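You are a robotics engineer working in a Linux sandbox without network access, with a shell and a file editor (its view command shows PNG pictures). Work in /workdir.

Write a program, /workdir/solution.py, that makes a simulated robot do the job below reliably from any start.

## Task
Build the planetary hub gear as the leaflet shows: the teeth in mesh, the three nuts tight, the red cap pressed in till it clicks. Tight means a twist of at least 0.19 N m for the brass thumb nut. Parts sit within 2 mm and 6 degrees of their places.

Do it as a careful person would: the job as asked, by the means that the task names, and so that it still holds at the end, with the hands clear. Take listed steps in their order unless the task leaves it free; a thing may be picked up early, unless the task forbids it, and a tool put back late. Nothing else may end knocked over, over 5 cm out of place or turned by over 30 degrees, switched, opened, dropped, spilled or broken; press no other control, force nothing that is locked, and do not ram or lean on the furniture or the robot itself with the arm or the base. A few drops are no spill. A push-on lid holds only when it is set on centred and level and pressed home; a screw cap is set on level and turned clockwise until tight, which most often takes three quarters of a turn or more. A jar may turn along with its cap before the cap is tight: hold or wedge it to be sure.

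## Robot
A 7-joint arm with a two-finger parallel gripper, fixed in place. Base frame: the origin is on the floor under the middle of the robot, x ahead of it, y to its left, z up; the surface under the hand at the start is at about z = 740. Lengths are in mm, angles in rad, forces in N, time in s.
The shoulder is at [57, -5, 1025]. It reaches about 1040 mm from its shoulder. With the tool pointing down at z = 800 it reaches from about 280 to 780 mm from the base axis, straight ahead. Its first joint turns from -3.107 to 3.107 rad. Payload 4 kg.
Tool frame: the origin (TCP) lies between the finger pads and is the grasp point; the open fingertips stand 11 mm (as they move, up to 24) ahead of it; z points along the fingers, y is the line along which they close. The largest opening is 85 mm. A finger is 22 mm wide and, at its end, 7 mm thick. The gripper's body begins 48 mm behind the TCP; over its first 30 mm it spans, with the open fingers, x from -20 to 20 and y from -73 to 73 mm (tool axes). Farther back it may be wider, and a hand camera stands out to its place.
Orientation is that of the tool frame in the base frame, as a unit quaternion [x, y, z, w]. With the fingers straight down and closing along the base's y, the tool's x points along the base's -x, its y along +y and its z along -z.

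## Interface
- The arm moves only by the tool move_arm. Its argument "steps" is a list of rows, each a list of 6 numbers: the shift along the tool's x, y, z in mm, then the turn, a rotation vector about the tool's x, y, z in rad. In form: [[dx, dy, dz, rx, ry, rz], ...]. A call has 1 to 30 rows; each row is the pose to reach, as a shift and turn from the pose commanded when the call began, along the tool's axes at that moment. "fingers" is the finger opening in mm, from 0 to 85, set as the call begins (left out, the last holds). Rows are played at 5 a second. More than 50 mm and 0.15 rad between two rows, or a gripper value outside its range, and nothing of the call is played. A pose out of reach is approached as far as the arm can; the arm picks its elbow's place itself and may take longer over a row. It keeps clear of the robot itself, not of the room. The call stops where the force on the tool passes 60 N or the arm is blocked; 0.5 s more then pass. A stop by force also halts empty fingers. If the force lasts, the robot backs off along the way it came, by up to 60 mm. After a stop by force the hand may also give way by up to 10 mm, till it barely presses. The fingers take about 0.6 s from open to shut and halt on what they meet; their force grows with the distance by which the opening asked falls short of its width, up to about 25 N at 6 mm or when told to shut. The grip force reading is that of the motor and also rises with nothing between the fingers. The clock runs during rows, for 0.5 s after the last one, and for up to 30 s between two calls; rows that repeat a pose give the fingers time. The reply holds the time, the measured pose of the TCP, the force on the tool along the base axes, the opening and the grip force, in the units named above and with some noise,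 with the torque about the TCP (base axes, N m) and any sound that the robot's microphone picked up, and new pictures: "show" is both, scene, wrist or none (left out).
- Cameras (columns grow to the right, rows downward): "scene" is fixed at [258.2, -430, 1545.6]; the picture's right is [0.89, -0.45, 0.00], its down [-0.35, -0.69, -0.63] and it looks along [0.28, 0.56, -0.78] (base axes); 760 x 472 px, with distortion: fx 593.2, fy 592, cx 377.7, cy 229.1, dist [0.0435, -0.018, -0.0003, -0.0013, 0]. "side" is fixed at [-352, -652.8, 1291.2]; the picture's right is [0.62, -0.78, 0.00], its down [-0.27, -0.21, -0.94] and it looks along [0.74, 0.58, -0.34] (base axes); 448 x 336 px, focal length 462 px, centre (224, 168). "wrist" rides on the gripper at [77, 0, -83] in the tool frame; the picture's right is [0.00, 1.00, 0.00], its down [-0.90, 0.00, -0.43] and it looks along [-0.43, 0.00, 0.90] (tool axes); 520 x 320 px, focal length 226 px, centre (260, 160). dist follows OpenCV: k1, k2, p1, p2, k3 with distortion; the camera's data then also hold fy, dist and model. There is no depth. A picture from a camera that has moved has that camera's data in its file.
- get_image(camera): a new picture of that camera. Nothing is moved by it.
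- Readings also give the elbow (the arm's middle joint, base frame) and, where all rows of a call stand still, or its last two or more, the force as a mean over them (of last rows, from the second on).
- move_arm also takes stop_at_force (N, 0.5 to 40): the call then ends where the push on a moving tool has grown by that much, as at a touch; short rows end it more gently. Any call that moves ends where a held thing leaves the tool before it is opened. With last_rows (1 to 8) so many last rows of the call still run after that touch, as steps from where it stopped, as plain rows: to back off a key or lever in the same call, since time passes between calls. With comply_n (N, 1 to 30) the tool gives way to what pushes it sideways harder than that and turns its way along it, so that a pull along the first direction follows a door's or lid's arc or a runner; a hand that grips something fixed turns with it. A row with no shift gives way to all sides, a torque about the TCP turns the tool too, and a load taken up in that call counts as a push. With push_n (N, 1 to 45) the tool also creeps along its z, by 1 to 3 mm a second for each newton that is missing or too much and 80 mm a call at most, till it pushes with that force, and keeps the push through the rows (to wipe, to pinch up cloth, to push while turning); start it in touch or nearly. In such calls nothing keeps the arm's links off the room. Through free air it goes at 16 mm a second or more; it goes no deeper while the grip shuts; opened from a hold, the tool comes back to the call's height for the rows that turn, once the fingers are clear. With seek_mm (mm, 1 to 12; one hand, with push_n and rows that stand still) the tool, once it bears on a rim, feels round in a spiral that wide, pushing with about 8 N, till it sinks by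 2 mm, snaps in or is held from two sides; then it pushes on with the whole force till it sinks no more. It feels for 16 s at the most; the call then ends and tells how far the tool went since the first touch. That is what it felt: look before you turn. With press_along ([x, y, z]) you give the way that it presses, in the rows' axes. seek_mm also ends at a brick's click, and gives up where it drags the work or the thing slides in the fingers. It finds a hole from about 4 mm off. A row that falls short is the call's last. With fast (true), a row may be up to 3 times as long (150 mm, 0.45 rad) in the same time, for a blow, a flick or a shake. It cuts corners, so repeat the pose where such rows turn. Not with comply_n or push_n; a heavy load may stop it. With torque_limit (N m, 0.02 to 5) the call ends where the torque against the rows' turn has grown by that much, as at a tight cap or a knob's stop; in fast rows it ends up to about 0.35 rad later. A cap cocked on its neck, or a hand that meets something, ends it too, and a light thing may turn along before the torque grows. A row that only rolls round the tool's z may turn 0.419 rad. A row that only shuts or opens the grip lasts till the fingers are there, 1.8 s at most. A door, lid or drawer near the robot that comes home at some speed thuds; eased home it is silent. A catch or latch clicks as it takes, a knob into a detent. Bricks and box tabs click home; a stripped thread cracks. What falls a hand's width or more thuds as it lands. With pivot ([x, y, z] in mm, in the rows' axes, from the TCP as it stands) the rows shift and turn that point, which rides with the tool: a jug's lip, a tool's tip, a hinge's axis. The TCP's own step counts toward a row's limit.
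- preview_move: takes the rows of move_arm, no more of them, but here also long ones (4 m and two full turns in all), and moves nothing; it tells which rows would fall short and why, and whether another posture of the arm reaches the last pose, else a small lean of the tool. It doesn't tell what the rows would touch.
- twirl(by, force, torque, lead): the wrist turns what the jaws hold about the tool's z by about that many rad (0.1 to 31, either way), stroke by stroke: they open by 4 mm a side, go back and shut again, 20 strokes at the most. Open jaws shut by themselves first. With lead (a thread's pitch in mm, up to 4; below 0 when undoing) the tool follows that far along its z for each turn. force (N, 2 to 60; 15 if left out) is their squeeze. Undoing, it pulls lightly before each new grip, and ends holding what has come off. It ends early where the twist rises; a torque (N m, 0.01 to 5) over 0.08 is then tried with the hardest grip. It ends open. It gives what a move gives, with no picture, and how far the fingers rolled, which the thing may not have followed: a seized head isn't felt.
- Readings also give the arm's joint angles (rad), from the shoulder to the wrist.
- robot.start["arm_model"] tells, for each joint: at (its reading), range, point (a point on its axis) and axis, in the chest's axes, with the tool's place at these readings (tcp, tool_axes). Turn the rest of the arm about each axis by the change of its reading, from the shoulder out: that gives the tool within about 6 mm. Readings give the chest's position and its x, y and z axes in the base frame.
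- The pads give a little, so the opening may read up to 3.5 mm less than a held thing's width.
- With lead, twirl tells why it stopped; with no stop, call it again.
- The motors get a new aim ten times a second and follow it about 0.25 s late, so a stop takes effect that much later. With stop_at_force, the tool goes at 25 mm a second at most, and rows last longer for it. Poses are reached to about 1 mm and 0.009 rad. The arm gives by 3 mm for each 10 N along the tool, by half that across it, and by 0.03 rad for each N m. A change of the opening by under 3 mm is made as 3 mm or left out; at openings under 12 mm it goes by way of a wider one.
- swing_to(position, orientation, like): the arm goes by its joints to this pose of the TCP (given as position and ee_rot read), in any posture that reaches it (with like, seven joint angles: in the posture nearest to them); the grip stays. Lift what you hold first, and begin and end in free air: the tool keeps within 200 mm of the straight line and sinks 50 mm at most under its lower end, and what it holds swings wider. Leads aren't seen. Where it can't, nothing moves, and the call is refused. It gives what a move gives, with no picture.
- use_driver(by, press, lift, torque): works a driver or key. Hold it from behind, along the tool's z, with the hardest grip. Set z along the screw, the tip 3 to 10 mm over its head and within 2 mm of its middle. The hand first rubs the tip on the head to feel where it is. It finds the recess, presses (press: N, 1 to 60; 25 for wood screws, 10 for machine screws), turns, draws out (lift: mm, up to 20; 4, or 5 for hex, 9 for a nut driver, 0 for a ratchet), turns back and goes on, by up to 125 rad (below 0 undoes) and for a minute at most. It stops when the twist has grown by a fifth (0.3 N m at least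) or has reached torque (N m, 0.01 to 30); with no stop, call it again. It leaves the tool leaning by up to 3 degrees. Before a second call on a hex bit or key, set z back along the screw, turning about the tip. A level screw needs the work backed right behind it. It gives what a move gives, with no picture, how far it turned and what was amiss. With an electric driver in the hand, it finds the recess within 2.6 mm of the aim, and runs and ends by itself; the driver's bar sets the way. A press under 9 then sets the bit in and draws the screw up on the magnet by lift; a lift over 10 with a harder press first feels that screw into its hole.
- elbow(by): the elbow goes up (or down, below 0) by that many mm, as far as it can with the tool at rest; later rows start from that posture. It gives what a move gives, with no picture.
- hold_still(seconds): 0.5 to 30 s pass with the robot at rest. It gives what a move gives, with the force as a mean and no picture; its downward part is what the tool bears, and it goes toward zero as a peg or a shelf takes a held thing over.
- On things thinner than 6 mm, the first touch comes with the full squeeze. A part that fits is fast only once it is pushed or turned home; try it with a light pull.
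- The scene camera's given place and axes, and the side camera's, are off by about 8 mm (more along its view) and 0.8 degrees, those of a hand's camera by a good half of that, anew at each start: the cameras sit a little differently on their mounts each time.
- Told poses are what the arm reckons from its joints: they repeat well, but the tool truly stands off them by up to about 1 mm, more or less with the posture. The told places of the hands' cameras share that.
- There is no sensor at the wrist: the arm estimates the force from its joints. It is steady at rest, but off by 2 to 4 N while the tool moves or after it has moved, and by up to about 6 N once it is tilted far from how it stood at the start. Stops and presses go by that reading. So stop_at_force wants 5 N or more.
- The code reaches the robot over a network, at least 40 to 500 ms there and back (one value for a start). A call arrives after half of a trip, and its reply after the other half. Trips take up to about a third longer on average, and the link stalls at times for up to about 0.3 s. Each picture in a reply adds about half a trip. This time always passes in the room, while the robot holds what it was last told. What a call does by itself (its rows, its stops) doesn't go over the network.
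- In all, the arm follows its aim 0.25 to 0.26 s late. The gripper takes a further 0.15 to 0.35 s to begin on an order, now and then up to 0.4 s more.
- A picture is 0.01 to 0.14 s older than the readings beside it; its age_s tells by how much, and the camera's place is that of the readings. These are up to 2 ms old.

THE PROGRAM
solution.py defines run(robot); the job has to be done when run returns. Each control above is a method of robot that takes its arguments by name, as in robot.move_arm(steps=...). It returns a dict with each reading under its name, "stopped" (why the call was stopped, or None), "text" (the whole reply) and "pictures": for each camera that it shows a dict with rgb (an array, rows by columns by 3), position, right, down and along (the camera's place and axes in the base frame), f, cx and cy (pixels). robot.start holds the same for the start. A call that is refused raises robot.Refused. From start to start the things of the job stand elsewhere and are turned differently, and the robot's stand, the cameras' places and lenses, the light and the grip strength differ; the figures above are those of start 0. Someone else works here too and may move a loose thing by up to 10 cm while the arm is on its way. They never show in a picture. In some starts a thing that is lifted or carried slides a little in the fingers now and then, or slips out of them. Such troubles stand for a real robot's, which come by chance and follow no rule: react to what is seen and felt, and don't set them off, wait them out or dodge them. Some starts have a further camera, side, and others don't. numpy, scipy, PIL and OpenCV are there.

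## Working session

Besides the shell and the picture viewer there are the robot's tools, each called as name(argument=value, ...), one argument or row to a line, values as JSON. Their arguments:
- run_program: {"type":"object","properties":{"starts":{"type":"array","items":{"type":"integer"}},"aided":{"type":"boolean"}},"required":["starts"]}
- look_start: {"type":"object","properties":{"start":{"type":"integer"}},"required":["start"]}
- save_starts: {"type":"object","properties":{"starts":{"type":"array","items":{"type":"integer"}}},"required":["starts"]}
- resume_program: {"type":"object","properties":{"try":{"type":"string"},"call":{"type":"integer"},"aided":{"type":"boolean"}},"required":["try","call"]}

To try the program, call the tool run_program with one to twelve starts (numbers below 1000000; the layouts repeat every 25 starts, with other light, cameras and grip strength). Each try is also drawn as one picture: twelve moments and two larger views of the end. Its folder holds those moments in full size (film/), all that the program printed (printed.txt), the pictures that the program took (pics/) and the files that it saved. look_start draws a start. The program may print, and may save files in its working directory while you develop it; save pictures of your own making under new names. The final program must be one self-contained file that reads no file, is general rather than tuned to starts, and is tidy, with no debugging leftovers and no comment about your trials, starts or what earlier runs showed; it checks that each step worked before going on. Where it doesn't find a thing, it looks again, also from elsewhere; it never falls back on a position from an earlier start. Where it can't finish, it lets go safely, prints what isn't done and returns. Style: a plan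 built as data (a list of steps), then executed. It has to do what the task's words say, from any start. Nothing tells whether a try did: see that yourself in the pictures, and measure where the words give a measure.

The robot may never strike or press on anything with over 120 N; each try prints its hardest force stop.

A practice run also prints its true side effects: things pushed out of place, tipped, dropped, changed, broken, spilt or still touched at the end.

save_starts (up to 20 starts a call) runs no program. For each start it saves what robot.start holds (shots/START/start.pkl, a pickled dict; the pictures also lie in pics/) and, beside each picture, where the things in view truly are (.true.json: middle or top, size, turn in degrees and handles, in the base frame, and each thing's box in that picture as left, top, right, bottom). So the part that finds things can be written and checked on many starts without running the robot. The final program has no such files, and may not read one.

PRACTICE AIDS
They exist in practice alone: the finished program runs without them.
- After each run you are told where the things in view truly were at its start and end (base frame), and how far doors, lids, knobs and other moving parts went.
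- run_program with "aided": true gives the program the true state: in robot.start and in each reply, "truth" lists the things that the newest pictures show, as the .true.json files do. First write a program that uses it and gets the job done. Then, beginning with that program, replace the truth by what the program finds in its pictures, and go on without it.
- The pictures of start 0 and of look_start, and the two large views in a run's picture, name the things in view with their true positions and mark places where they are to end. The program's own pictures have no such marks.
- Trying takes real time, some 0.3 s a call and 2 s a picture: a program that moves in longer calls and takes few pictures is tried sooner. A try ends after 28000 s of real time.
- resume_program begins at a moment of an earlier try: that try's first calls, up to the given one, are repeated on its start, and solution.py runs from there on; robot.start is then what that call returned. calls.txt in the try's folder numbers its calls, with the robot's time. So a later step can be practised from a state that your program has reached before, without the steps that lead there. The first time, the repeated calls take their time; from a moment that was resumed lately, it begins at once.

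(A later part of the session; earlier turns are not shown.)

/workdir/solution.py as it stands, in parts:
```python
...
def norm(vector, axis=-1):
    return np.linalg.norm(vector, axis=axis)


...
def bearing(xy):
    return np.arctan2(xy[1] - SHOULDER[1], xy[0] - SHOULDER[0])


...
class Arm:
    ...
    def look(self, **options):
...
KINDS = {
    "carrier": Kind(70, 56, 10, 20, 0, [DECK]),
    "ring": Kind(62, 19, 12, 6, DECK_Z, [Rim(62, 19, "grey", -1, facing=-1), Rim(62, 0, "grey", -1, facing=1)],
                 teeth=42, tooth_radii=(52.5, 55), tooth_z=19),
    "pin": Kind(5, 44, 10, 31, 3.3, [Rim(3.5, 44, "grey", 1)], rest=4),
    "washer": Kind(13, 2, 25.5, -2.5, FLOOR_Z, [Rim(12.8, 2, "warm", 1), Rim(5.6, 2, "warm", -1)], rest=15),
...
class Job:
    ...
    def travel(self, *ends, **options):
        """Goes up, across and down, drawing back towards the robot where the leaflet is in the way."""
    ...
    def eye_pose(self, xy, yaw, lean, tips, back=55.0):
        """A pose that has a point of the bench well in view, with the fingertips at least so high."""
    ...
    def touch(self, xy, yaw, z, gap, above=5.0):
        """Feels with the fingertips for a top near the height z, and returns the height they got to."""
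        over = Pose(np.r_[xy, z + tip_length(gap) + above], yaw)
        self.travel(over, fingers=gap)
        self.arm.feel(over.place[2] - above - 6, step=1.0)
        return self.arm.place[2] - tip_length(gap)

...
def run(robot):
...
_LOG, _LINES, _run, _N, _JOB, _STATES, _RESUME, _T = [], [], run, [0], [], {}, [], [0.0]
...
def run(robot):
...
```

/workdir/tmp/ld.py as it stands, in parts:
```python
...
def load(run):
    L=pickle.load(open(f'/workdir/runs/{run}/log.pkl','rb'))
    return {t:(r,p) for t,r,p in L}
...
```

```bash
        self.draw_carrier_in()

    def fit_ring(self, _):
        self.pick("ring")
        yaw = self.work_yaw(self.carrier[:2], self.carrier[2] - np.sign(self.held.offset[1]) * np.pi / 2, THIRD)
        self.look_at_build(self.carrier[:2], yaw, 75)
        self.lower_in(self.carrier[:2], yaw, FLOOR_Z + 4, DECK_Z)
        grip = np.arctan2(*(self.arm.place[:2] - self.carrier[:2])[::-1])
        self.let_go()
        for angle in (grip + THIRD, grip - THIRD):
            xy = self.carrier[:2] + polar(57, angle)
            if Pose(np.r_[xy, self.floor + 60], bearing(xy)).in_reach():
                top = self.touch(xy, self.work_yaw(xy), self.floor + DECK_Z + 19, 0, 6) - self.floor
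                trace("ringtop", round(top, 2))
        self.check_seat("ring", 0, self.work_yaw(self.carrier[:2]))

    def fit_pin(self, index):
        self.pick("pin")
        yaw = self.work_yaw(self.seat("pin", index))
        self.look_at_build(self.seat("pin", index), yaw)
        self.lower_in(self.seat("pin", index), yaw, FLOOR_Z, KINDS["pin"].seat, 3.0)
        self.let_go()
        self.check_seat("pin", index, yaw)

    def fit_washer(self, index):
        self.pick("washer")
        yaw = self.work_yaw(self.seat("washer", index))
        self.look_at_build(self.seat("washer", index), yaw)
        self.lower_in(self.seat("washer", index), yaw, *((48, 37) if index < 3 else (POST_Z, 29)))
        self.let_go(4)
        self.check_seat("washer", index, yaw)

    def fit_planet(self, index):
        self.pick("planet")
        yaw = self.work_yaw(self.seat("planet", index))
        view = self.look_at_build(self.seat("planet", index), yaw, 45)
        ring, out = KINDS["ring"], self.carrier[2] + index * THIRD
        phase, clear = tooth_phase(view, self.carrier, self.floor + ring.seat + ring.tooth_z, ring.tooth_radii, 42)
        tooth = out + wrap(phase - out, 2 * np.pi / 42) * 42 / 15 + np.pi / 15
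        trace("ringphase", np.degrees(phase).round(2), round(clear, 2))
        self.lower_in(self.seat("planet", index), yaw + wrap(tooth - self.held.turn - yaw, 2 * np.pi / 15), 48, 17)
        self.let_go()
        self.check_seat("planet", index, yaw)

    def fit_sun(self, _):
        self.pick("sun")
        yaw = self.work_yaw(self.carrier[:2], self.carrier[2] + THIRD / 4, THIRD / 2)
        view = self.look_at_build(self.carrier[:2], yaw, 45)
        planet, waves = KINDS["planet"], []
        for k in range(3):
            phase, clear = tooth_phase(view, self.seat("planet", k), self.floor + planet.seat + planet.tooth_z, planet.tooth_radii, 15)
            out = self.carrier[2] + k * THIRD
            tooth = out - wrap(phase - out - np.pi, 2 * np.pi / 15) * 15 / 12 + np.pi / 12
            trace("planetphase", np.degrees(wrap(tooth, np.pi / 6)).round(1), round(clear, 2))
            waves.append(clear ** 2 * np.exp(12j * tooth))
        self.lower_in(self.carrier[:2], yaw + wrap(np.angle(sum(waves)) / 12 - self.held.turn - yaw, 2 * np.pi / 12), 42, 17)
        self.let_go(4)
        self.check_seat("sun", 0, yaw)

    def fit_cover(self, _):
        self.pick("cover")
        yaw = self.work_yaw(self.carrier[:2], self.carrier[2] - self.held.turn, THIRD)
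        self.look_at_build(self.carrier[:2], yaw, 85)
        yaw += wrap(self.carrier[2] - self.held.turn - yaw, THIRD)
        self.lower_in(self.carrier[:2], yaw, STUD_Z, KINDS["cover"].seat)
        self.let_go()
        self.check_seat("cover", 0, self.work_yaw(self.carrier[:2]))

    def stroke_range(self, xy):
        """The lowest and highest yaw between which the hand can roll over a stud."""
        heading, runs = bearing(xy), [[]]
        for yaw in heading + np.linspace(-3.0, 3.0, 25):
            if self.clearance([Pose(np.r_[xy, self.floor + 87], yaw)], 32, self.fixed) > 0:
                runs[-1].append(yaw)
            else:
                runs.append([])
        widest = max(runs, key=len)
        if len(widest) < 4:
            raise Trouble("there is no room to turn the nut")
        return widest[0], widest[-1]

    def fit_nut(self, index):
        arm, nut = self.arm, KINDS["nut"]
        self.pick("nut")
        low, high = self.stroke_range(self.seat("nut", index))
        yaw = np.clip(bearing(self.seat("nut", index)), min(low + 2.5, high), high)
        self.look_at_build(self.seat("nut", index), yaw)
        xy = self.seat("nut", index)
        self.travel(self.hold_pose(xy, STUD_Z + 3, yaw))
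        arm.feel(arm.pose.place[2] - 8, 6.0, 1.0)
        trace("on stud", round(self.height(), 2), round(low - yaw, 2), round(high - yaw, 2))
        for _ in range(3):
            arm.send([arm.pose.shifted([0, 0, -1.3])])
            arm.roll(low - arm.pose.yaw)
            resting = arm.place[2]
            caught = arm.feel(resting + 5, 6.0, 1.0)
            trace("pull", caught, round(resting - self.held.offset[2] - self.floor, 2), round(arm.place[2] - resting, 2), arm.reply["contact_force"])
            if caught:
                break
            arm.roll(high - low)
            arm.feel(resting - 4, 6.0, 1.0)
        else:
            raise Trouble("the nut does not take on its thread")
        self.held = None
        arm.stay(fingers=nut.width + 7)
        arm.go(Pose(np.r_[xy, self.floor + NUT_TIPS + tip_length(nut.width)], arm.pose.yaw))
        for _ in range(int(55 / (high - low)) + 1):
            arm.roll(high - arm.pose.yaw, wait=3, fingers=nut.width + 7)
            stopped = arm.roll(low - high, wait=3, fingers=nut.width - 2.5, torque_limit=0.2)
            trace("stroke", stopped, round(high - arm.pose.yaw, 2), (arm.place - np.r_[xy, self.floor + 24]).round(1), arm.gap, arm.reply["gripper_force"], arm.reply["ft_torque"][2], arm.reply["contact_force"])
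            if stopped:
                break
        for _ in range(3):
            arm.stay(fingers=nut.width + 7)
            middle = np.clip(bearing(xy) + 0.4, low + 0.8, high)
            arm.go(Pose(np.r_[xy, self.floor + NUT_TIPS + tip_length(nut.width)], arm.pose.yaw))
            arm.roll(middle - arm.pose.yaw + 1e-3)
            arm.stay(fingers=0)
            before = arm.reply["ft_torque"][2]
            stopped = arm.roll(-0.7, step=0.025, torque_limit=0.27)
            wound = arm.reply["ft_torque"][2]
            arm.stay(fingers=nut.width + 7)
            trace("tighten", stopped, round(middle - arm.pose.yaw, 3), before, wound, arm.reply["ft_torque"][2])
        top = self.touch(xy, middle, self.floor + nut.seat + nut.height, 8, 8) - self.floor
        trace("nuttop", round(top, 2))
        self.built.append(("nut", index))
        self.check_seat("nut", index, self.work_yaw(xy))

    def fit_cap(self, _):
        arm, cap = self.arm, KINDS["cap"]
        self.pick("cap")
        yaw = self.work_yaw(self.carrier[:2], self.carrier[2] + THIRD / 4, THIRD / 2)
        self.look_at_build(self.carrier[:2], yaw)
        arm.sounds = []
        self.lower_in(self.carrier[:2], yaw, 62, cap.seat, 3.0)
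        self.let_go(3.5)
        top = self.floor + cap.seat + cap.height
        trace("captop", round(self.touch(self.carrier[:2], yaw, top, 0, 6) - self.floor, 2), arm.sounds)
        for force in (16, 28, 40):
            arm.feel(top + tip_length(0) - 5 - GIVE * force, force, 1.0)
            trace("press", force, round(arm.place[2] - self.floor - 24.1, 2), arm.sounds)
            if arm.sounds:
                break
        self.built.append(("cap", 0))
        self.check_seat("cap", 0, yaw)

    def recover(self):
        """Puts a held part back where it was taken from."""
        if self.held:
            thing, grip = self.held.thing, self.held.grip
            self.set_down(thing.xy, thing.base, grip.yaw, grip.lean)


@dataclass
class Step:
    part: str
    index: int
    action: Callable


# Survey views: heading from the shoulder, the camera's distance from it, and the tool's lean.
SURVEY = [(0.7, 420, 0.2), (-0.1, 420, 0.2), (-0.28, 560, 0.44), (0.28, 560, 0.44), (0.8, 560, 0.44),
          (0.7, 650, 0.73), (0.25, 650, 0.73), (-0.2, 650, 0.73)]
# Views of the carrier: turn from its heading, lean, height of the fingertips, and distance back from it.
CALIBRATION = [(0, 0, 66, 40), (0, 0.5, 66, 0), (1.6, 0, 66, 30), (1.6, 0, 140, 10), (-1.6, 0, 140, 10), (-1.6, 0, 66, 30)]

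PLAN = [
    Step("carrier", 0, Job.place_carrier),
    Step("ring", 0, Job.fit_ring),
    *[Step("pin", k, Job.fit_pin) for k in range(3)],
    *[Step("washer", k, Job.fit_washer) for k in range(4)],
    *[Step("planet", k, Job.fit_planet) for k in range(3)],
    Step("sun", 0, Job.fit_sun),
    Step("cover", 0, Job.fit_cover),
    *[Step("nut", k, Job.fit_nut) for k in range(3)],
    Step("cap", 0, Job.fit_cap),
]


def run(robot):
    job = Job(robot)
    trace("JOB", job)
    for step in PLAN:
        for attempt in range(3):
            if (step.part, step.index) in job.built:
                break
            try:
                job.recover()
                trace("STEP", step.part, step.index)
                step.action(job, step.index)
                job.built.append((step.part, step.index))
            except Trouble as trouble:
                trace("TROUBLE", trouble)
        if (step.part, step.index) not in job.built:
            return
    job.arm.go(job.arm.pose.shifted([0, 0, 80]).drawn_back(520))
E
python3 - <<'E'
s=open('/workdir/src/a_head.py').read()
s=s.replace('from dataclasses import dataclass\n','from dataclasses import dataclass, replace\nfrom typing import Callable\n').replace(', maximum_filter','')
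s=s.replace('PILLAR_Z = 43.0\n','')
s=s.replace('BLOCK_LENGTH, BLOCK_WIDTH, PIN_PITCH = 130.0, 40.0, 44.0','''# The pin block and the washer rack.
BLOCK_LENGTH, BLOCK_WIDTH, BLOCK_HEIGHT, PIN_PITCH = 130.0, 40.0, 18.0, 44.0
WASHER_PITCH = 46.0

UPRIGHT_REACH = 703.0       # from the shoulder, for work on the build
NUT_TIPS = 63.5             # fingertips that turn a nut pass over the cover's boss''')
open('/workdir/src/a_head.py','w').write(s)
E
cat > src/z_dev.py <<'E'


# ---- development harness
import pickle as _pk, traceback as _tb, copy as _cp, time as _tm
_LOG, _LINES, _run, _N, _JOB, _STATES, _RESUME, _T = [], [], run, [0], [], {}, [], [0.0]
np.set_printoptions(suppress=True, linewidth=200)
def trace(*a):
    if a[0] == "JOB":
        _JOB.append(a[1])
        if _RESUME:
            st = _pk.loads(_RESUME[0]); a[1].arm.mount = st.pop("mount")
            st["things"] = [Thing(**t) for t in st["things"]]; a[1].__dict__.update(st)
        return
    if a[0] == "STEP" and _JOB:
        st = {k: v for k, v in _JOB[0].__dict__.items() if k not in ("robot", "arm", "held", "things")}
        st["things"] = [dict(t.__dict__) for t in _JOB[0].things]; st["mount"] = _JOB[0].arm.mount
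        _STATES[_N[0]] = _pk.dumps(st)
        a = a + ("t", _T[0], "cpu", round(_tm.process_time(), 1))
    line = f"[{_N[0]}] " + " ".join(str(x) for x in a).replace("\n", " | ")
    _LINES.append(line); _LOG.append(("trace", line, None))
class _Spy:
    def __init__(s, r): s._r = r
    def __getattr__(s, k):
        v = getattr(s._r, k)
        if k in ("start", "Refused") or not callable(v): return v
        def f(**kw):
            rep = v(**kw); _N[0] += 1; _T[0] = rep.get("t", _T[0])
            _LOG.append((k, {a: (b if a != "steps" else (len(b), b[-1])) for a, b in kw.items()}, rep))
            if rep.get("heard"): trace("SOUND", rep["heard"])
            if rep.get("stopped") and not ({"stop_at_force", "torque_limit"} & set(kw)): trace("STOPPED", rep["stopped"][:150])
            return rep
        return f
def run(robot):
    try:
        _run(_Spy(robot))
    except Exception:
        trace("CRASH", _tb.format_exc()[-700:])
    finally:
        _pk.dump(_LOG, open("log.pkl", "wb")); _pk.dump(_STATES, open("states.pkl", "wb")); open("trace.txt", "w").write("\n".join(_LINES) + "\n")
        print([l for l in _LINES if "STEP" in l][-1:], *[l[:110] for l in _LINES if "TROUBLE" in l or "CRASH" in l][-3:], sep="\n")
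E
cat > resume.sh <<'E'
#!/bin/bash
# resume.sh RUN CALL [extra dev file]
cd /workdir; python3 - "$@" <<'P'
import pickle,sys,base64,zlib
st=pickle.load(open(f'runs/{sys.argv[1]}/states.pkl','rb'))[int(sys.argv[2])]
open('tmp/dev_resume.py','w').write("import base64 as _b, zlib as _z\n_RESUME.append(_z.decompress(_b.b64decode(%r)))\n"%base64.b64encode(zlib.compress(st)).decode()+(open(sys.argv[3]).read() if len(sys.argv)>3 else ''))
P
./mk.sh tmp/dev_resume.py
E
chmod +x resume.sh; ./mk.sh; python3 -c "import solution"
```

```text
1233 solution.py
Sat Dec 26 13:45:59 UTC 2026
```

```bash
cd /workdir && cat > tmp/mock.py <<'E'
import sys,os,pickle,json,glob,numpy as np
sys.path.insert(0,'/workdir'); sys.path.insert(0,'/workdir/tmp'); os.makedirs('/tmp/mock',exist_ok=True); os.chdir('/tmp/mock')
import solution as S
from scipy.spatial.transform import Rotation as R
class Mock:
    class Refused(Exception): pass
    def __init__(s,st):
        s.start=pickle.load(open(f'/workdir/shots/{st}/start.pkl','rb'))
        s.p=np.array(s.start['position'],float); s.r=R.from_quat(s.start['ee_rot']); s.gap=85; s.t=0; s.q7=0; s.width=0; s.strokes=0; s.maxs=0
    def rep(s,stopped=None,**k):
        return dict(position=s.p.tolist(),ee_rot=s.r.as_quat().tolist(),finger_gap=s.gap,stopped=stopped,t=round(s.t,1),text='',contact_force=[0,0,0],ft_torque=[0,0,0],gripper_force=0,pictures=s.start['pictures'],**{'joint angles':[0]*6+[s.q7]},**k)
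    def swing_to(s,position,orientation,like):
        s.p=np.array(position); s.r=R.from_quat(orientation); s.q7=like[6]; s.t+=6; return s.rep()
    def move_arm(s,steps,fingers=None,**kw):
        assert 1<=len(steps)<=30,len(steps)
        p0,r0=s.p.copy(),s.r
        for row in steps:
            p=p0+r0.apply(row[:3]); r=r0*R.from_rotvec(row[3:]); d=(s.r.inv()*r).as_rotvec()
            pure=np.linalg.norm(p-s.p)<1e-9 and np.linalg.norm(d[:2])<1e-9
            assert np.linalg.norm(p-s.p)<=50 and np.linalg.norm(d)<=(0.419 if pure else 0.15),(row,d)
            s.q7-=d[2]*0.7; s.p,s.r=p,r; s.t+=0.2
            s.maxs=max(s.maxs,np.linalg.norm(p-310*r.as_matrix()[:,2]-S.SHOULDER))
        s.t+=0.7
        if fingers is not None:
            assert 0<=fingers<=85; s.gap=max(fingers,s.width); s.t+=0.4
        st=None
        if 'stop_at_force' in kw and s.p[2]>p0[2]: st='pull'
        if 'torque_limit' in kw:
            s.strokes+=1
            if s.strokes%9>=6 or s.strokes%9==0: st='torque'
        return s.rep(st)
NAMES={'black ring gear':'ring','planet gear':'planet','sun gear':'sun','blue carrier cover':'cover','brass thumb nut':'nut','planet pin':'pin','bronze thrust washer':'washer','planet carrier':'carrier'}
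def go(st):
    T={}
    for f in glob.glob(f'/workdir/shots/{st}/pics/*.true.json'):
        d=json.load(open(f))
        for t in (d if isinstance(d,list) else d['things']):
            if t['name'] in NAMES: T[(NAMES[t['name']],tuple(t['centre'][:2]))]=t
    items=list(T)+[('nut',(420.,-300.)),('cap',(470.,-330.))]
    for k,n in (('nut',3),('planet',3),('pin',3),('washer',4),('cover',1),('ring',1),('sun',1)):
        for j in range(n-sum(i[0]==k for i in items)): items.append((k,(400.+60*j,-400.-len(items))))
    m=Mock(st)
    S.spot_parts=lambda v,h,f,kinds:[(2.0,k,np.array(xy)) for k,xy in items if k in kinds]
    S.fit_rims=lambda v,rims,pose,*a,**k:(np.r_[pose,0.0][:3].copy(),1.0)
    S.tooth_phase=lambda *a:(0.1,1.0)
    S.Job.hole_pattern=lambda s,v,xy:np.r_[xy,0.3]
    def cal(s,xy):
        for turn,lean,tips,back in S.CALIBRATION: s.travel(s.eye_pose(xy,S.bearing(xy)+turn,lean,tips,back)); s.arm.look()
        s.touch(xy,S.bearing(xy),779,0); s.carrier=np.r_[xy,0.3]
    S.Job.calibrate=cal
    def mb(s,views):
        xs,ys=np.arange(150.0,1100,20),np.arange(-450.0,900,20); cells=np.stack(np.meshgrid(xs,ys,indexing='ij'),-1)
        x0=max(810,[i for i in items if i[0]=='carrier'][0][1][0]+95)
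        lf=(cells[...,0]>=x0)&(cells[...,0]<x0+140)&(abs(cells[...,1]-120)<210)
        s.fixed=np.c_[cells[lf],np.full(lf.sum(),15.),740+np.minimum(3*(cells[lf][:,0]-x0+20),300)]; s.bare,s.not_bare=cells[~lf],cells[lf]
    S.Job.map_bench=mb
    if not hasattr(S,'_pick0'): S._pick0=S.Job.pick
    def pick(s,name): m.width=S.KINDS[name].width; S._pick0(s,name)
    S.Job.pick=pick
    S._LINES.clear(); S._JOB.clear(); S._N[0]=0
    S._pk=type('x',(),dict(dump=lambda *a:None,dumps=lambda *a:b''))
    S.run(m); print(st,'t',round(m.t),'calls',S._N[0],'max stretch',round(m.maxs))
    for l in S._LINES:
        if 'CRASH' in l or 'dragged' in l or (V and V in l): print(l)
V=os.environ.get('V')
for st in sys.argv[1:]: go(int(st))
E
V="on stud" python3 tmp/mock.py 0 13 18 19 2>&1 | tail -40
```

```text
['[370] STEP cap 0 t 775.9 cpu 1.3']
0 t 811 calls 390 max stretch 722
[233] on stud 51.0 -3.0 3.0
[282] on stud 51.0 -3.0 3.0
[331] on stud 51.0 -3.0 3.0
['[395] STEP cap 0 t 832.4 cpu 2.2']
13 t 869 calls 415 max stretch 723
[38] dragged [-16.2  -4.6] [-16.2  -4.6  -0. ] [0, 0, 0] 0
[258] on stud 51.0 -3.0 3.0
[307] on stud 51.0 -3.0 3.0
[356] on stud 51.0 -3.0 3.0
['[385] STEP cap 0 t 809.8 cpu 3.0']
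18 t 847 calls 405 max stretch 721
[38] dragged [-16.   -7.4] [-16.   -7.4  -0. ] [0, 0, 0] 0
[248] on stud 51.0 -3.0 3.0
[297] on stud 51.0 -3.0 3.0
[346] on stud 50.99 -3.0 3.0
['[381] STEP cap 0 t 804.2 cpu 3.9']
19 t 841 calls 401 max stretch 722
[244] on stud 51.0 -3.0 3.0
[293] on stud 51.0 -3.0 3.0
[342] on stud 51.0 -3.0 3.0
```

run_program(
  starts=[1,2,3,4,5,6,7,8,10,13,16,18],
  aided=true,
)

```text
start 1: the program ran to its end; ended at 101 s after 53 calls; force stops 0; side effects: hg ring is still touched; picture: runs/010_start1/film.png
truly, at the start (base frame, mm): planet carrier middle [658.0, 232.0, 768.0], turned 34.0 degrees; black ring gear middle [721.0, 420.0, 749.0], turned -90.0 degrees; planet pin middle [545.0, 467.0, 766.0], turned -76.0 degrees; planet gear middle [656.0, -33.0, 752.0], turned 15.0 degrees; planet pin middle [556.0, 424.0, 766.0], turned -76.0 degrees; planet gear middle [592.0, 45.0, 752.0], turned -96.0 degrees; planet pin middle [567.0, 382.0, 766.0], turned -76.0 degrees; planet gear middle [758.0, -23.0, 752.0], turned 170.0 degrees; bronze thrust washer middle [525.0, 86.0, 756.0], turned -90.0 degrees; bronze thrust washer middle [525.0, 40.0, 756.0], turned -90.0 degrees; bronze thrust washer middle [525.0, -6.0, 756.0], turned -90.0 degrees; bronze thrust washer middle [525.0, -52.0, 756.0], turned -90.0 degrees; sun gear middle [688.0, 58.0, 752.0], turned 153.0 degrees; blue carrier cover middle [544.0, 623.0, 749.0], turned -58.0 degrees; brass thumb nut middle [488.0, 218.0, 751.0], turned 48.0 degrees; brass thumb nut middle [421.0, 136.0, 751.0], turned -109.0 degrees
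truly, at the end (base frame, mm): planet carrier middle [658.0, 232.0, 768.0], turned 34.0 degrees; black ring gear middle [719.0, 424.0, 749.0], turned -90.0 degrees; planet pin middle [545.0, 467.0, 766.0], turned -76.0 degrees; planet gear middle [656.0, -33.0, 752.0], turned 15.0 degrees; planet pin middle [556.0, 424.0, 766.0], turned -76.0 degrees; planet gear middle [592.0, 45.0, 752.0], turned -96.0 degrees; planet pin middle [567.0, 382.0, 766.0], turned -76.0 degrees; planet gear middle [758.0, -23.0, 752.0], turned 170.0 degrees; bronze thrust washer middle [525.0, 86.0, 756.0], turned -90.0 degrees; bronze thrust washer middle [525.0, 40.0, 756.0], turned -90.0 degrees; bronze thrust washer middle [525.0, -6.0, 756.0], turned -90.0 degrees; bronze thrust washer middle [525.0, -52.0, 756.0], turned -90.0 degrees; sun gear middle [688.0, 58.0, 752.0], turned 153.0 degrees; blue carrier cover middle [544.0, 623.0, 749.0], turned -58.0 degrees; brass thumb nut middle [488.0, 218.0, 751.0], turned 48.0 degrees; brass thumb nut middle [421.0, 136.0, 751.0], turned -109.0 degrees
['[34] STEP ring 0 t 70.9 cpu 5.5']
[41] TROUBLE a move ended early (stopped in row 4: the held thing left the tool; the commanded pose is now the
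[47] TROUBLE the hand does not get to its place
[53] TROUBLE the hand does not get to its place

start 2: the program ran to its end; ended at 997 s after 431 calls; force stops 0; side effects: none; picture: runs/010_start2/film.png
truly, at the start (base frame, mm): planet carrier middle [454.0, 164.0, 768.0], turned 16.0 degrees; black ring gear middle [740.0, 342.0, 749.0], turned 128.0 degrees; planet pin middle [556.0, 394.0, 766.0], turned -119.0 degrees; planet gear middle [761.0, -45.0, 752.0], turned -129.0 degrees; planet pin middle [534.0, 355.0, 766.0], turned -119.0 degrees; planet gear middle [646.0, 78.0, 752.0], turned -174.0 degrees; planet pin middle [513.0, 317.0, 766.0], turned -119.0 degrees; planet gear middle [678.0, -159.0, 752.0], turned -177.0 degrees; bronze thrust washer middle [609.0, 9.0, 756.0], turned -100.0 degrees; bronze thrust washer middle [601.0, -36.0, 756.0], turned -100.0 degrees; bronze thrust washer middle [592.0, -82.0, 756.0], turned -100.0 degrees; bronze thrust washer middle [584.0, -127.0, 756.0], turned -100.0 degrees; sun gear middle [723.0, 159.0, 752.0], turned -146.0 degrees; blue carrier cover middle [693.0, 539.0, 749.0], turned 86.0 degrees; brass thumb nut middle [521.0, -76.0, 751.0], turned 81.0 degrees; brass thumb nut middle [514.0, -139.0, 751.0], turned -96.0 degrees
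truly, at the end (base frame, mm): planet carrier middle [456.0, 164.0, 768.0], turned 14.0 degrees; black ring gear middle [455.0, 165.0, 761.0], turned 91.0 degrees; planet pin middle [488.0, 155.0, 765.0], turned -130.0 degrees; planet gear middle [448.0, 197.0, 769.0], turned -87.0 degrees; planet pin middle [431.0, 141.0, 765.0], turned -139.0 degrees; planet gear middle [431.0, 141.0, 769.0], turned -159.0 degrees; planet pin middle [448.0, 197.0, 765.0], turned -120.0 degrees; planet gear middle [488.0, 155.0, 769.0], turned -134.0 degrees; bronze thrust washer middle [431.0, 141.0, 756.0], turned -73.0 degrees; bronze thrust washer middle [488.0, 155.0, 756.0], turned -72.0 degrees; bronze thrust washer middle [448.0, 197.0, 756.0], turned -56.0 degrees; bronze thrust washer middle [455.0, 164.0, 756.0], turned -73.0 degrees; sun gear middle [455.0, 164.0, 769.0], turned -139.0 degrees; blue carrier cover middle [456.0, 165.0, 791.0], turned 14.0 degrees; brass thumb nut middle [420.0, 175.0, 804.0], turned 135.0 degrees; brass thumb nut middle [464.0, 128.0, 803.0], turned 1.0 degrees
['[398] STEP cap 0 t 916.4 cpu 14.0']
[41] TROUBLE a move ended early (stopped in row 4: the held thing left the tool; the commanded pose is now the
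[42] TROUBLE the ring slipped out of the fingers

start 3: the program ran to its end; ended at 464 s after 260 calls; force stops 0; side effects: hg sun is still touched; picture: runs/010_start3/film.png
truly, at the start (base frame, mm): planet carrier middle [663.0, 237.0, 768.0], turned 99.0 degrees; black ring gear middle [654.0, 412.0, 749.0], turned -78.0 degrees; planet pin middle [487.0, 359.0, 766.0], turned -76.0 degrees; planet gear middle [774.0, 81.0, 752.0], turned -102.0 degrees; planet pin middle [498.0, 316.0, 766.0], turned -76.0 degrees; planet gear middle [681.0, 68.0, 752.0], turned -48.0 degrees; planet pin middle [509.0, 273.0, 766.0], turned -76.0 degrees; planet gear middle [705.0, -201.0, 752.0], turned -101.0 degrees; bronze thrust washer middle [492.0, 120.0, 756.0], turned -100.0 degrees; bronze thrust washer middle [485.0, 75.0, 756.0], turned -100.0 degrees; bronze thrust washer middle [477.0, 30.0, 756.0], turned -100.0 degrees; bronze thrust washer middle [470.0, -16.0, 756.0], turned -100.0 degrees; sun gear middle [687.0, -112.0, 752.0], turned 1.0 degrees; blue carrier cover middle [459.0, 621.0, 749.0], turned -132.0 degrees; brass thumb nut middle [635.0, -20.0, 751.0], turned 128.0 degrees; brass thumb nut middle [501.0, 209.0, 751.0], turned -125.0 degrees
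truly, at the end (base frame, mm): planet carrier middle [663.0, 235.0, 768.0], turned 99.0 degrees; black ring gear middle [663.0, 235.0, 761.0], turned -145.0 degrees; planet pin middle [676.0, 266.0, 765.0], turned -94.0 degrees; planet gear middle [676.0, 266.0, 769.0], turned -83.0 degrees; planet pin middle [631.0, 228.0, 765.0], turned -108.0 degrees; planet gear middle [631.0, 228.0, 769.0], turned -45.0 degrees; planet pin middle [684.0, 208.0, 765.0], turned -92.0 degrees; planet gear middle [684.0, 208.0, 769.0], turned -61.0 degrees; bronze thrust washer middle [676.0, 266.0, 756.0], turned -72.0 degrees; bronze thrust washer middle [630.0, 229.0, 756.0], turned -78.0 degrees; bronze thrust washer middle [685.0, 208.0, 756.0], turned -67.0 degrees; bronze thrust washer middle [663.0, 235.0, 756.0], turned -73.0 degrees; sun gear middle [664.0, 235.0, 782.0], turned 77.0 degrees; blue carrier cover middle [459.0, 621.0, 749.0], turned -132.0 degrees; brass thumb nut middle [635.0, -20.0, 751.0], turned 128.0 degrees; brass thumb nut middle [501.0, 209.0, 751.0], turned -125.0 degrees
['[212] STEP sun 0 t 382.8 cpu 9.5']
[259] CRASH ~~^^^^^^^^^^^^^^^^^^^^^^^^^^^^^^^^^^^^^^^^^^^^^^^^^^^^^^^^^^^^^^^^^^^^^^^^^^^^^^^^^^^^^^^^^^^^^^^^

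start 4: the program ran to its end; ended at 447 s after 229 calls; force stops 0; side effects: hg cover is still touched; picture: runs/010_start4/film.png
truly, at the start (base frame, mm): planet carrier middle [602.0, 274.0, 768.0], turned -88.0 degrees; black ring gear middle [645.0, 515.0, 749.0], turned 91.0 degrees; planet pin middle [489.0, 507.0, 766.0], turned -61.0 degrees; planet gear middle [334.0, 81.0, 752.0], turned -107.0 degrees; planet pin middle [511.0, 468.0, 766.0], turned -61.0 degrees; planet gear middle [631.0, 401.0, 752.0], turned -179.0 degrees; planet pin middle [532.0, 430.0, 766.0], turned -61.0 degrees; planet gear middle [755.0, 0.0, 752.0], turned 126.0 degrees; bronze thrust washer middle [520.0, 156.0, 756.0], turned -84.0 degrees; bronze thrust washer middle [525.0, 110.0, 756.0], turned -84.0 degrees; bronze thrust washer middle [529.0, 65.0, 756.0], turned -84.0 degrees; bronze thrust washer middle [533.0, 19.0, 756.0], turned -84.0 degrees; sun gear middle [607.0, 13.0, 752.0], turned 59.0 degrees; blue carrier cover middle [703.0, 678.0, 749.0], turned -160.0 degrees; brass thumb nut middle [715.0, -71.0, 751.0], turned -41.0 degrees; brass thumb nut middle [452.0, 23.0, 751.0], turned -10.0 degrees
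truly, at the end (base frame, mm): planet carrier middle [602.0, 275.0, 768.0], turned -88.0 degrees; black ring gear middle [603.0, 275.0, 761.0], turned 10.0 degrees; planet pin middle [636.0, 276.0, 765.0], turned -93.0 degrees; planet gear middle [587.0, 245.0, 769.0], turned -107.0 degrees; planet pin middle [584.0, 303.0, 765.0], turned -73.0 degrees; planet gear middle [584.0, 303.0, 769.0], turned -179.0 degrees; planet pin middle [586.0, 245.0, 765.0], turned -86.0 degrees; planet gear middle [636.0, 276.0, 769.0], turned -179.0 degrees; bronze thrust washer middle [584.0, 303.0, 756.0], turned -54.0 degrees; bronze thrust washer middle [636.0, 276.0, 756.0], turned -73.0 degrees; bronze thrust washer middle [586.0, 245.0, 756.0], turned -73.0 degrees; bronze thrust washer middle [602.0, 275.0, 756.0], turned -57.0 degrees; sun gear middle [602.0, 275.0, 769.0], turned 79.0 degrees; blue carrier cover middle [700.0, 676.0, 749.0], turned -160.0 degrees; brass thumb nut middle [715.0, -71.0, 751.0], turned -41.0 degrees; brass thumb nut middle [452.0, 23.0, 751.0], turned -10.0 degrees
['[211] STEP cover 0 t 417.1 cpu 9.3']
[219] TROUBLE a move ended early (stopped in row 2: the arm was blocked; the commanded pose is now the measure
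[224] TROUBLE a move ended early (stopped in row 1: the arm was blocked; the commanded pose is now the measure
[229] TROUBLE a move ended early (stopped in row 1: the arm was blocked; the commanded pose is now the measure

start 5: the program ran to its end; ended at 883 s after 444 calls; force stops 0; side effects: none; picture: runs/010_start5/film.png
truly, at the start (base frame, mm): planet carrier middle [609.0, 121.0, 768.0], turned 83.0 degrees; black ring gear middle [647.0, 284.0, 749.0], turned -90.0 degrees; planet pin middle [425.0, 270.0, 766.0], turned -56.0 degrees; planet gear middle [643.0, -66.0, 752.0], turned -157.0 degrees; planet pin middle [450.0, 233.0, 766.0], turned -56.0 degrees; planet gear middle [463.0, 68.0, 752.0], turned 84.0 degrees; planet pin middle [474.0, 197.0, 766.0], turned -56.0 degrees; planet gear middle [391.0, -215.0, 752.0], turned -2.0 degrees; bronze thrust washer middle [469.0, -10.0, 756.0], turned -95.0 degrees; bronze thrust washer middle [465.0, -56.0, 756.0], turned -95.0 degrees; bronze thrust washer middle [461.0, -102.0, 756.0], turned -95.0 degrees; bronze thrust washer middle [457.0, -148.0, 756.0], turned -95.0 degrees; sun gear middle [821.0, -143.0, 752.0], turned 110.0 degrees; blue carrier cover middle [755.0, 435.0, 749.0], turned -42.0 degrees; brass thumb nut middle [619.0, -125.0, 751.0], turned -159.0 degrees; brass thumb nut middle [736.0, -170.0, 751.0], turned -74.0 degrees
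truly, at the end (base frame, mm): planet carrier middle [609.0, 121.0, 768.0], turned 83.0 degrees; black ring gear middle [609.0, 120.0, 761.0], turned -90.0 degrees; planet pin middle [629.0, 148.0, 765.0], turned -75.0 degrees; planet gear middle [629.0, 147.0, 769.0], turned -119.0 degrees; planet pin middle [575.0, 125.0, 765.0], turned -69.0 degrees; planet gear middle [576.0, 125.0, 769.0], turned 98.0 degrees; planet pin middle [622.0, 89.0, 765.0], turned -64.0 degrees; planet gear middle [622.0, 89.0, 769.0], turned 49.0 degrees; bronze thrust washer middle [575.0, 125.0, 756.0], turned -72.0 degrees; bronze thrust washer middle [622.0, 89.0, 756.0], turned -71.0 degrees; bronze thrust washer middle [629.0, 147.0, 756.0], turned -74.0 degrees; bronze thrust washer middle [608.0, 121.0, 756.0], turned -73.0 degrees; sun gear middle [609.0, 121.0, 769.0], turned 116.0 degrees; blue carrier cover middle [609.0, 121.0, 791.0], turned -37.0 degrees; brass thumb nut middle [586.0, 91.0, 800.0], turned -49.0 degrees; brass thumb nut middle [595.0, 155.0, 799.0], turned -70.0 degrees
['[426] STEP cap 0 t 851.3 cpu 14.8']

start 6: the program ran to its end; ended at 96 s after 53 calls; force stops 0; side effects: hg ring is still touched; picture: runs/010_start6/film.png
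truly, at the start (base frame, mm): planet carrier middle [612.0, 189.0, 768.0], turned -85.0 degrees; black ring gear middle [677.0, 357.0, 749.0], turned 102.0 degrees; planet pin middle [485.0, 318.0, 766.0], turned -113.0 degrees; planet gear middle [746.0, 12.0, 752.0], turned -38.0 degrees; planet pin middle [468.0, 278.0, 766.0], turned -113.0 degrees; planet gear middle [581.0, -187.0, 752.0], turned 123.0 degrees; planet pin middle [451.0, 237.0, 766.0], turned -113.0 degrees; planet gear middle [386.0, 165.0, 752.0], turned 11.0 degrees; bronze thrust washer middle [476.0, 50.0, 756.0], turned -84.0 degrees; bronze thrust washer middle [480.0, 4.0, 756.0], turned -84.0 degrees; bronze thrust washer middle [485.0, -42.0, 756.0], turned -84.0 degrees; bronze thrust washer middle [489.0, -88.0, 756.0], turned -84.0 degrees; sun gear middle [695.0, -110.0, 752.0], turned -32.0 degrees; blue carrier cover middle [571.0, 650.0, 749.0], turned 103.0 degrees; brass thumb nut middle [720.0, 240.0, 751.0], turned 180.0 degrees; brass thumb nut middle [663.0, 36.0, 751.0], turned -77.0 degrees
truly, at the end (base frame, mm): planet carrier middle [612.0, 189.0, 768.0], turned -85.0 degrees; black ring gear middle [665.0, 345.0, 749.0], turned 98.0 degrees; planet gear middle [746.0, 12.0, 752.0], turned -38.0 degrees; planet pin middle [468.0, 278.0, 766.0], turned -113.0 degrees; planet gear middle [581.0, -187.0, 752.0], turned 123.0 degrees; planet pin middle [451.0, 237.0, 766.0], turned -113.0 degrees; planet gear middle [386.0, 165.0, 752.0], turned 11.0 degrees; bronze thrust washer middle [476.0, 50.0, 756.0], turned -84.0 degrees; bronze thrust washer middle [480.0, 4.0, 756.0], turned -84.0 degrees; bronze thrust washer middle [485.0, -42.0, 756.0], turned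 -84.0 degrees; bronze thrust washer middle [489.0, -88.0, 756.0], turned -84.0 degrees; sun gear middle [695.0, -110.0, 752.0], turned -32.0 degrees; blue carrier cover middle [571.0, 650.0, 749.0], turned 103.0 degrees; brass thumb nut middle [720.0, 240.0, 751.0], turned 180.0 degrees; brass thumb nut middle [663.0, 36.0, 751.0], turned -77.0 degrees; brass thumb nut middle [827.0, -108.0, 751.0], turned 26.0 degrees
['[34] STEP ring 0 t 68.2 cpu 5.4']
[41] TROUBLE a move ended early (stopped in row 6: the held thing left the tool; the commanded pose is now the
[47] TROUBLE the hand does not get to its place
[53] TROUBLE the hand does not get to its place

start 7: the program ran to its end; ended at 591 s after 349 calls; force stops 0; side effects: none; picture: runs/010_start7/film.png
truly, at the start (base frame, mm): planet carrier middle [663.0, 339.0, 768.0], turned -90.0 degrees; black ring gear middle [730.0, 518.0, 749.0], turned 105.0 degrees; planet pin middle [540.0, 562.0, 766.0], turned -78.0 degrees; planet gear middle [672.0, 1.0, 752.0], turned -81.0 degrees; planet pin middle [550.0, 519.0, 766.0], turned -78.0 degrees; planet gear middle [791.0, 173.0, 752.0], turned 29.0 degrees; planet pin middle [559.0, 476.0, 766.0], turned -78.0 degrees; planet gear middle [683.0, 220.0, 752.0], turned 80.0 degrees; bronze thrust washer middle [554.0, 211.0, 756.0], turned -90.0 degrees; bronze thrust washer middle [554.0, 165.0, 756.0], turned -90.0 degrees; bronze thrust washer middle [554.0, 119.0, 756.0], turned -90.0 degrees; bronze thrust washer middle [554.0, 73.0, 756.0], turned -90.0 degrees; sun gear middle [784.0, 2.0, 752.0], turned -135.0 degrees; blue carrier cover middle [554.0, 684.0, 749.0], turned 66.0 degrees; brass thumb nut middle [472.0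, 359.0, 751.0], turned -175.0 degrees; brass thumb nut middle [526.0, 396.0, 751.0], turned -55.0 degrees
truly, at the end (base frame, mm): planet carrier middle [644.0, 328.0, 768.0], turned -92.0 degrees; black ring gear middle [644.0, 329.0, 761.0], turned 144.0 degrees; planet pin middle [628.0, 359.0, 765.0], turned -92.0 degrees; planet gear middle [628.0, 359.0, 769.0], turned -37.0 degrees; planet pin middle [626.0, 300.0, 765.0], turned -89.0 degrees; planet gear middle [678.0, 327.0, 769.0], turned 59.0 degrees; planet pin middle [678.0, 327.0, 765.0], turned -87.0 degrees; planet gear middle [626.0, 300.0, 769.0], turned 106.0 degrees; sun gear middle [644.0, 329.0, 769.0], turned -108.0 degrees; blue carrier cover middle [644.0, 329.0, 791.0], turned 28.0 degrees; brass thumb nut middle [470.0, 360.0, 751.0], turned -176.0 degrees; brass thumb nut middle [482.0, 338.0, 755.0], turned 17.0 degrees; brass thumb nut middle [601.0, -99.0, 751.0], turned 12.0 degrees; red hub cap middle [714.0, 142.0, 749.0], turned 123.0 degrees; pin block middle [549.0, 519.0, 749.0], turned -78.0 degrees; washer board middle [554.0, 142.0, 747.0], turned -90.0 degrees
['[342] STEP nut 0 t 581.4 cpu 16.1']
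[341] TROUBLE a move ended early (stopped in row 5: the held thing left the tool; the commanded pose is now th
[342] TROUBLE the nut slipped out of the fingers
[349] TROUBLE a move ended early (stopped in row 5: the held thing left the tool; the commanded pose is now th

start 8: the program ran to its end; ended at 783 s after 397 calls; force stops 0; side effects: none; picture: runs/010_start8/film.png
truly, at the start (base frame, mm): planet carrier middle [582.0, 243.0, 768.0], turned -92.0 degrees; black ring gear middle [677.0, 430.0, 749.0], turned 1.0 degrees; planet pin middle [406.0, 408.0, 766.0], turned -57.0 degrees; planet gear middle [649.0, -69.0, 752.0], turned 155.0 degrees; planet pin middle [430.0, 371.0, 766.0], turned -57.0 degrees; planet gear middle [652.0, 41.0, 752.0], turned -148.0 degrees; planet pin middle [453.0, 334.0, 766.0], turned -57.0 degrees; planet gear middle [777.0, 25.0, 752.0], turned -171.0 degrees; bronze thrust washer middle [572.0, 121.0, 756.0], turned -103.0 degrees; bronze thrust washer middle [562.0, 76.0, 756.0], turned -103.0 degrees; bronze thrust washer middle [552.0, 31.0, 756.0], turned -103.0 degrees; bronze thrust washer middle [541.0, -14.0, 756.0], turned -103.0 degrees; sun gear middle [650.0, -182.0, 752.0], turned -10.0 degrees; blue carrier cover middle [404.0, 519.0, 749.0], turned -73.0 degrees; brass thumb nut middle [745.0, 205.0, 751.0], turned -161.0 degrees; brass thumb nut middle [441.0, 232.0, 751.0], turned -36.0 degrees
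truly, at the end (base frame, mm): planet carrier middle [580.0, 243.0, 768.0], turned -93.0 degrees; black ring gear middle [581.0, 243.0, 761.0], turned -51.0 degrees; planet pin middle [565.0, 273.0, 765.0], turned -76.0 degrees; planet gear middle [565.0, 273.0, 769.0], turned -175.0 degrees; planet pin middle [562.0, 215.0, 765.0], turned -85.0 degrees; planet gear middle [614.0, 242.0, 769.0], turned -126.0 degrees; planet pin middle [614.0, 242.0, 765.0], turned -81.0 degrees; planet gear middle [562.0, 215.0, 769.0], turned -127.0 degrees; bronze thrust washer middle [565.0, 273.0, 756.0], turned -51.0 degrees; sun gear middle [580.0, 243.0, 769.0], turned 33.0 degrees; blue carrier cover middle [580.0, 244.0, 791.0], turned -93.0 degrees; brass thumb nut middle [597.0, 210.0, 804.0], turned -104.0 degrees; brass thumb nut middle [543.0, 245.0, 804.0], turned -42.0 degrees; brass thumb nut middle [600.0, 274.0, 803.0], turned -157.0 degrees; red hub cap middle [580.0, 244.0, 803.0], turned -106.0 degrees; washer board middle [557.0, 54.0, 747.0], turned -103.0 degrees
['[372] STEP cap 0 t 722.3 cpu 11.7']

start 10: the program ran to its end; ended at 173 s after 88 calls; force stops 0; side effects: none; picture: runs/010_start10/film.png
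truly, at the start (base frame, mm): planet carrier middle [591.0, 172.0, 768.0], turned 180.0 degrees; black ring gear middle [687.0, 434.0, 749.0], turned 165.0 degrees; planet pin middle [471.0, 382.0, 766.0], turned -82.0 degrees; planet gear middle [551.0, -207.0, 752.0], turned -34.0 degrees; planet pin middle [478.0, 338.0, 766.0], turned -82.0 degrees; planet gear middle [866.0, -129.0, 752.0], turned -63.0 degrees; planet pin middle [484.0, 295.0, 766.0], turned -82.0 degrees; planet gear middle [628.0, 13.0, 752.0], turned 5.0 degrees; bronze thrust washer middle [499.0, 30.0, 756.0], turned -80.0 degrees; bronze thrust washer middle [507.0, -16.0, 756.0], turned -80.0 degrees; bronze thrust washer middle [515.0, -61.0, 756.0], turned -80.0 degrees; bronze thrust washer middle [524.0, -106.0, 756.0], turned -80.0 degrees; sun gear middle [652.0, -133.0, 752.0], turned -129.0 degrees; blue carrier cover middle [516.0, 589.0, 749.0], turned 142.0 degrees; brass thumb nut middle [354.0, -82.0, 751.0], turned 65.0 degrees; brass thumb nut middle [717.0, 308.0, 751.0], turned 90.0 degrees
truly, at the end (base frame, mm): planet carrier middle [591.0, 172.0, 768.0], turned 180.0 degrees; black ring gear middle [593.0, 84.0, 758.0], turned 132.0 degrees; planet pin middle [471.0, 382.0, 766.0], turned -82.0 degrees; planet gear middle [551.0, -207.0, 752.0], turned -34.0 degrees; planet pin middle [478.0, 338.0, 766.0], turned -82.0 degrees; planet gear middle [866.0, -129.0, 752.0], turned -63.0 degrees; planet pin middle [484.0, 295.0, 766.0], turned -82.0 degrees; planet gear middle [629.0, 10.0, 752.0], turned 6.0 degrees; bronze thrust washer middle [499.0, 30.0, 756.0], turned -80.0 degrees; bronze thrust washer middle [507.0, -16.0, 756.0], turned -80.0 degrees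; bronze thrust washer middle [515.0, -61.0, 756.0], turned -80.0 degrees; bronze thrust washer middle [524.0, -106.0, 756.0], turned -80.0 degrees; sun gear middle [652.0, -133.0, 752.0], turned -129.0 degrees; blue carrier cover middle [516.0, 589.0, 749.0], turned 142.0 degrees; brass thumb nut middle [354.0, -82.0, 751.0], turned 65.0 degrees; brass thumb nut middle [717.0, 308.0, 751.0], turned 90.0 degrees
['[42] STEP ring 0 t 90.7 cpu 5.5']
[41] TROUBLE the ring slipped out of the fingers
[42] TROUBLE a move ended early (stopped in row 1: the held thing left the tool; the commanded pose is now the
[88] TROUBLE no ring was found

start 13: the program ran to its end; ended at 119 s after 64 calls; force stops 0; side effects: hg ring is still touched; picture: runs/010_start13/film.png
truly, at the start (base frame, mm): planet carrier middle [730.0, 192.0, 768.0], turned -10.0 degrees; black ring gear middle [793.0, 444.0, 749.0], turned 161.0 degrees; planet pin middle [437.0, 284.0, 766.0], turned -68.0 degrees; planet gear middle [520.0, 91.0, 752.0], turned -148.0 degrees; planet pin middle [454.0, 243.0, 766.0], turned -68.0 degrees; planet gear middle [547.0, -288.0, 752.0], turned 103.0 degrees; planet pin middle [470.0, 203.0, 766.0], turned -68.0 degrees; planet gear middle [687.0, -187.0, 752.0], turned 38.0 degrees; bronze thrust washer middle [725.0, 44.0, 756.0], turned -116.0 degrees; bronze thrust washer middle [705.0, 3.0, 756.0], turned -116.0 degrees; bronze thrust washer middle [685.0, -38.0, 756.0], turned -116.0 degrees; bronze thrust washer middle [665.0, -80.0, 756.0], turned -116.0 degrees; sun gear middle [728.0, -273.0, 752.0], turned -11.0 degrees; blue carrier cover middle [421.0, 452.0, 749.0], turned 76.0 degrees; brass thumb nut middle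 [446.0, 23.0, 751.0], turned -76.0 degrees; brass thumb nut middle [582.0, 139.0, 751.0], turned -144.0 degrees
truly, at the end (base frame, mm): planet carrier middle [699.0, 184.0, 768.0], turned -11.0 degrees; black ring gear middle [773.0, 425.0, 749.0], turned 142.0 degrees; planet pin middle [437.0, 284.0, 766.0], turned -68.0 degrees; planet gear middle [520.0, 91.0, 752.0], turned -148.0 degrees; planet pin middle [454.0, 243.0, 766.0], turned -68.0 degrees; planet gear middle [547.0, -288.0, 752.0], turned 103.0 degrees; planet pin middle [470.0, 203.0, 766.0], turned -68.0 degrees; planet gear middle [687.0, -187.0, 752.0], turned 38.0 degrees; bronze thrust washer middle [725.0, 44.0, 756.0], turned -116.0 degrees; bronze thrust washer middle [705.0, 3.0, 756.0], turned -116.0 degrees; bronze thrust washer middle [685.0, -38.0, 756.0], turned -116.0 degrees; bronze thrust washer middle [665.0, -80.0, 756.0], turned -116.0 degrees; sun gear middle [728.0, -273.0, 752.0], turned -11.0 degrees; blue carrier cover middle [421.0, 452.0, 749.0], turned 76.0 degrees; brass thumb nut middle [446.0, 23.0, 751.0], turned -76.0 degrees; brass thumb nut middle [582.0, 139.0, 751.0], turned -144.0 degrees
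['[43] STEP ring 0 t 90.3 cpu 5.2']
[52] TROUBLE a move ended early (stopped in row 6: the held thing left the tool; the commanded pose is now the
[58] TROUBLE the hand does not get to its place
[64] TROUBLE the hand does not get to its place

start 16: the program ran to its end; ended at 669 s after 383 calls; force stops 0; side effects: none; picture: runs/010_start16/film.png
truly, at the start (base frame, mm): planet carrier middle [543.0, 114.0, 768.0], turned -162.0 degrees; black ring gear middle [444.0, 450.0, 749.0], turned 9.0 degrees; planet pin middle [628.0, 370.0, 766.0], turned -106.0 degrees; planet gear middle [720.0, 37.0, 752.0], turned -16.0 degrees; planet pin middle [616.0, 328.0, 766.0], turned -106.0 degrees; planet gear middle [489.0, -154.0, 752.0], turned 65.0 degrees; planet pin middle [604.0, 285.0, 766.0], turned -106.0 degrees; planet gear middle [642.0, -190.0, 752.0], turned -2.0 degrees; bronze thrust washer middle [575.0, -14.0, 756.0], turned -90.0 degrees; bronze thrust washer middle [575.0, -60.0, 756.0], turned -90.0 degrees; bronze thrust washer middle [575.0, -106.0, 756.0], turned -90.0 degrees; bronze thrust washer middle [575.0, -152.0, 756.0], turned -90.0 degrees; sun gear middle [875.0, -200.0, 752.0], turned -97.0 degrees; blue carrier cover middle [774.0, 433.0, 749.0], turned -15.0 degrees; brass thumb nut middle [790.0, 19.0, 751.0], turned -104.0 degrees; brass thumb nut middle [780.0, -232.0, 751.0], turned -22.0 degrees
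truly, at the end (base frame, mm): planet carrier middle [543.0, 114.0, 768.0], turned -162.0 degrees; black ring gear middle [544.0, 113.0, 761.0], turned -20.0 degrees; planet gear middle [555.0, 82.0, 769.0], turned -12.0 degrees; planet gear middle [511.0, 121.0, 769.0], turned 108.0 degrees; planet pin middle [566.0, 139.0, 765.0], turned -115.0 degrees; planet gear middle [566.0, 139.0, 769.0], turned 35.0 degrees; bronze thrust washer middle [510.0, 120.0, 756.0], turned -74.0 degrees; bronze thrust washer middle [566.0, 139.0, 756.0], turned -71.0 degrees; bronze thrust washer middle [544.0, 114.0, 756.0], turned -73.0 degrees; bronze thrust washer middle [554.0, 82.0, 756.0], turned -75.0 degrees; sun gear middle [543.0, 114.0, 769.0], turned -55.0 degrees; blue carrier cover middle [544.0, 114.0, 791.0], turned -41.0 degrees; brass thumb nut middle [532.0, 149.0, 804.0], turned -116.0 degrees; brass thumb nut middle [776.0, -177.0, 751.0], turned 16.0 degrees; brass thumb nut middle [519.0, 86.0, 804.0], turned 120.0 degrees; red hub cap middle [696.0, -279.0, 749.0], turned 175.0 degrees
['[377] STEP nut 2 t 660.1 cpu 11.8']
[371] TROUBLE the fingers missed the nut
[377] TROUBLE the fingers missed the nut
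[383] TROUBLE the fingers missed the nut

start 18: the program ran to its end; ended at 445 s after 285 calls; force stops 0; side effects: none; picture: runs/010_start18/film.png
truly, at the start (base frame, mm): planet carrier middle [690.0, 292.0, 768.0], turned 98.0 degrees; black ring gear middle [657.0, 450.0, 749.0], turned -90.0 degrees; planet pin middle [484.0, 428.0, 766.0], turned -109.0 degrees; planet gear middle [535.0, -158.0, 752.0], turned 60.0 degrees; planet pin middle [469.0, 386.0, 766.0], turned -109.0 degrees; planet gear middle [605.0, 170.0, 752.0], turned 91.0 degrees; planet pin middle [455.0, 345.0, 766.0], turned -109.0 degrees; planet gear middle [727.0, -113.0, 752.0], turned -140.0 degrees; bronze thrust washer middle [525.0, 218.0, 756.0], turned -86.0 degrees; bronze thrust washer middle [528.0, 172.0, 756.0], turned -86.0 degrees; bronze thrust washer middle [531.0, 126.0, 756.0], turned -86.0 degrees; bronze thrust washer middle [534.0, 80.0, 756.0], turned -86.0 degrees; sun gear middle [382.0, 137.0, 752.0], turned 166.0 degrees; blue carrier cover middle [799.0, 584.0, 749.0], turned 98.0 degrees; brass thumb nut middle [457.0, -21.0, 751.0], turned -18.0 degrees; brass thumb nut middle [606.0, -20.0, 751.0], turned -175.0 degrees
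truly, at the end (base frame, mm): planet carrier middle [664.0, 281.0, 768.0], turned 101.0 degrees; black ring gear middle [663.0, 281.0, 761.0], turned -177.0 degrees; planet pin middle [631.0, 274.0, 765.0], turned -137.0 degrees; planet gear middle [535.0, -158.0, 752.0], turned 60.0 degrees; planet pin middle [581.0, 246.0, 745.0], turned -146.0 degrees; planet gear middle [605.0, 170.0, 752.0], turned 91.0 degrees; planet pin middle [675.0, 312.0, 765.0], turned -116.0 degrees; planet gear middle [727.0, -113.0, 752.0], turned -140.0 degrees; bronze thrust washer middle [525.0, 218.0, 756.0], turned -86.0 degrees; bronze thrust washer middle [528.0, 172.0, 756.0], turned -86.0 degrees; bronze thrust washer middle [531.0, 126.0, 756.0], turned -86.0 degrees; bronze thrust washer middle [534.0, 80.0, 756.0], turned -86.0 degrees; sun gear middle [382.0, 137.0, 752.0], turned 166.0 degrees; blue carrier cover middle [799.0, 584.0, 749.0], turned 98.0 degrees; brass thumb nut middle [457.0, -21.0, 751.0], turned -18.0 degrees; brass thumb nut middle [606.0, -20.0, 751.0], turned -175.0 degrees
['[223] STEP pin 2 t 354.3 cpu 19.7']
[159] TROUBLE no pin was found
[223] TROUBLE no pin was found
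[285] TROUBLE no pin was found
```

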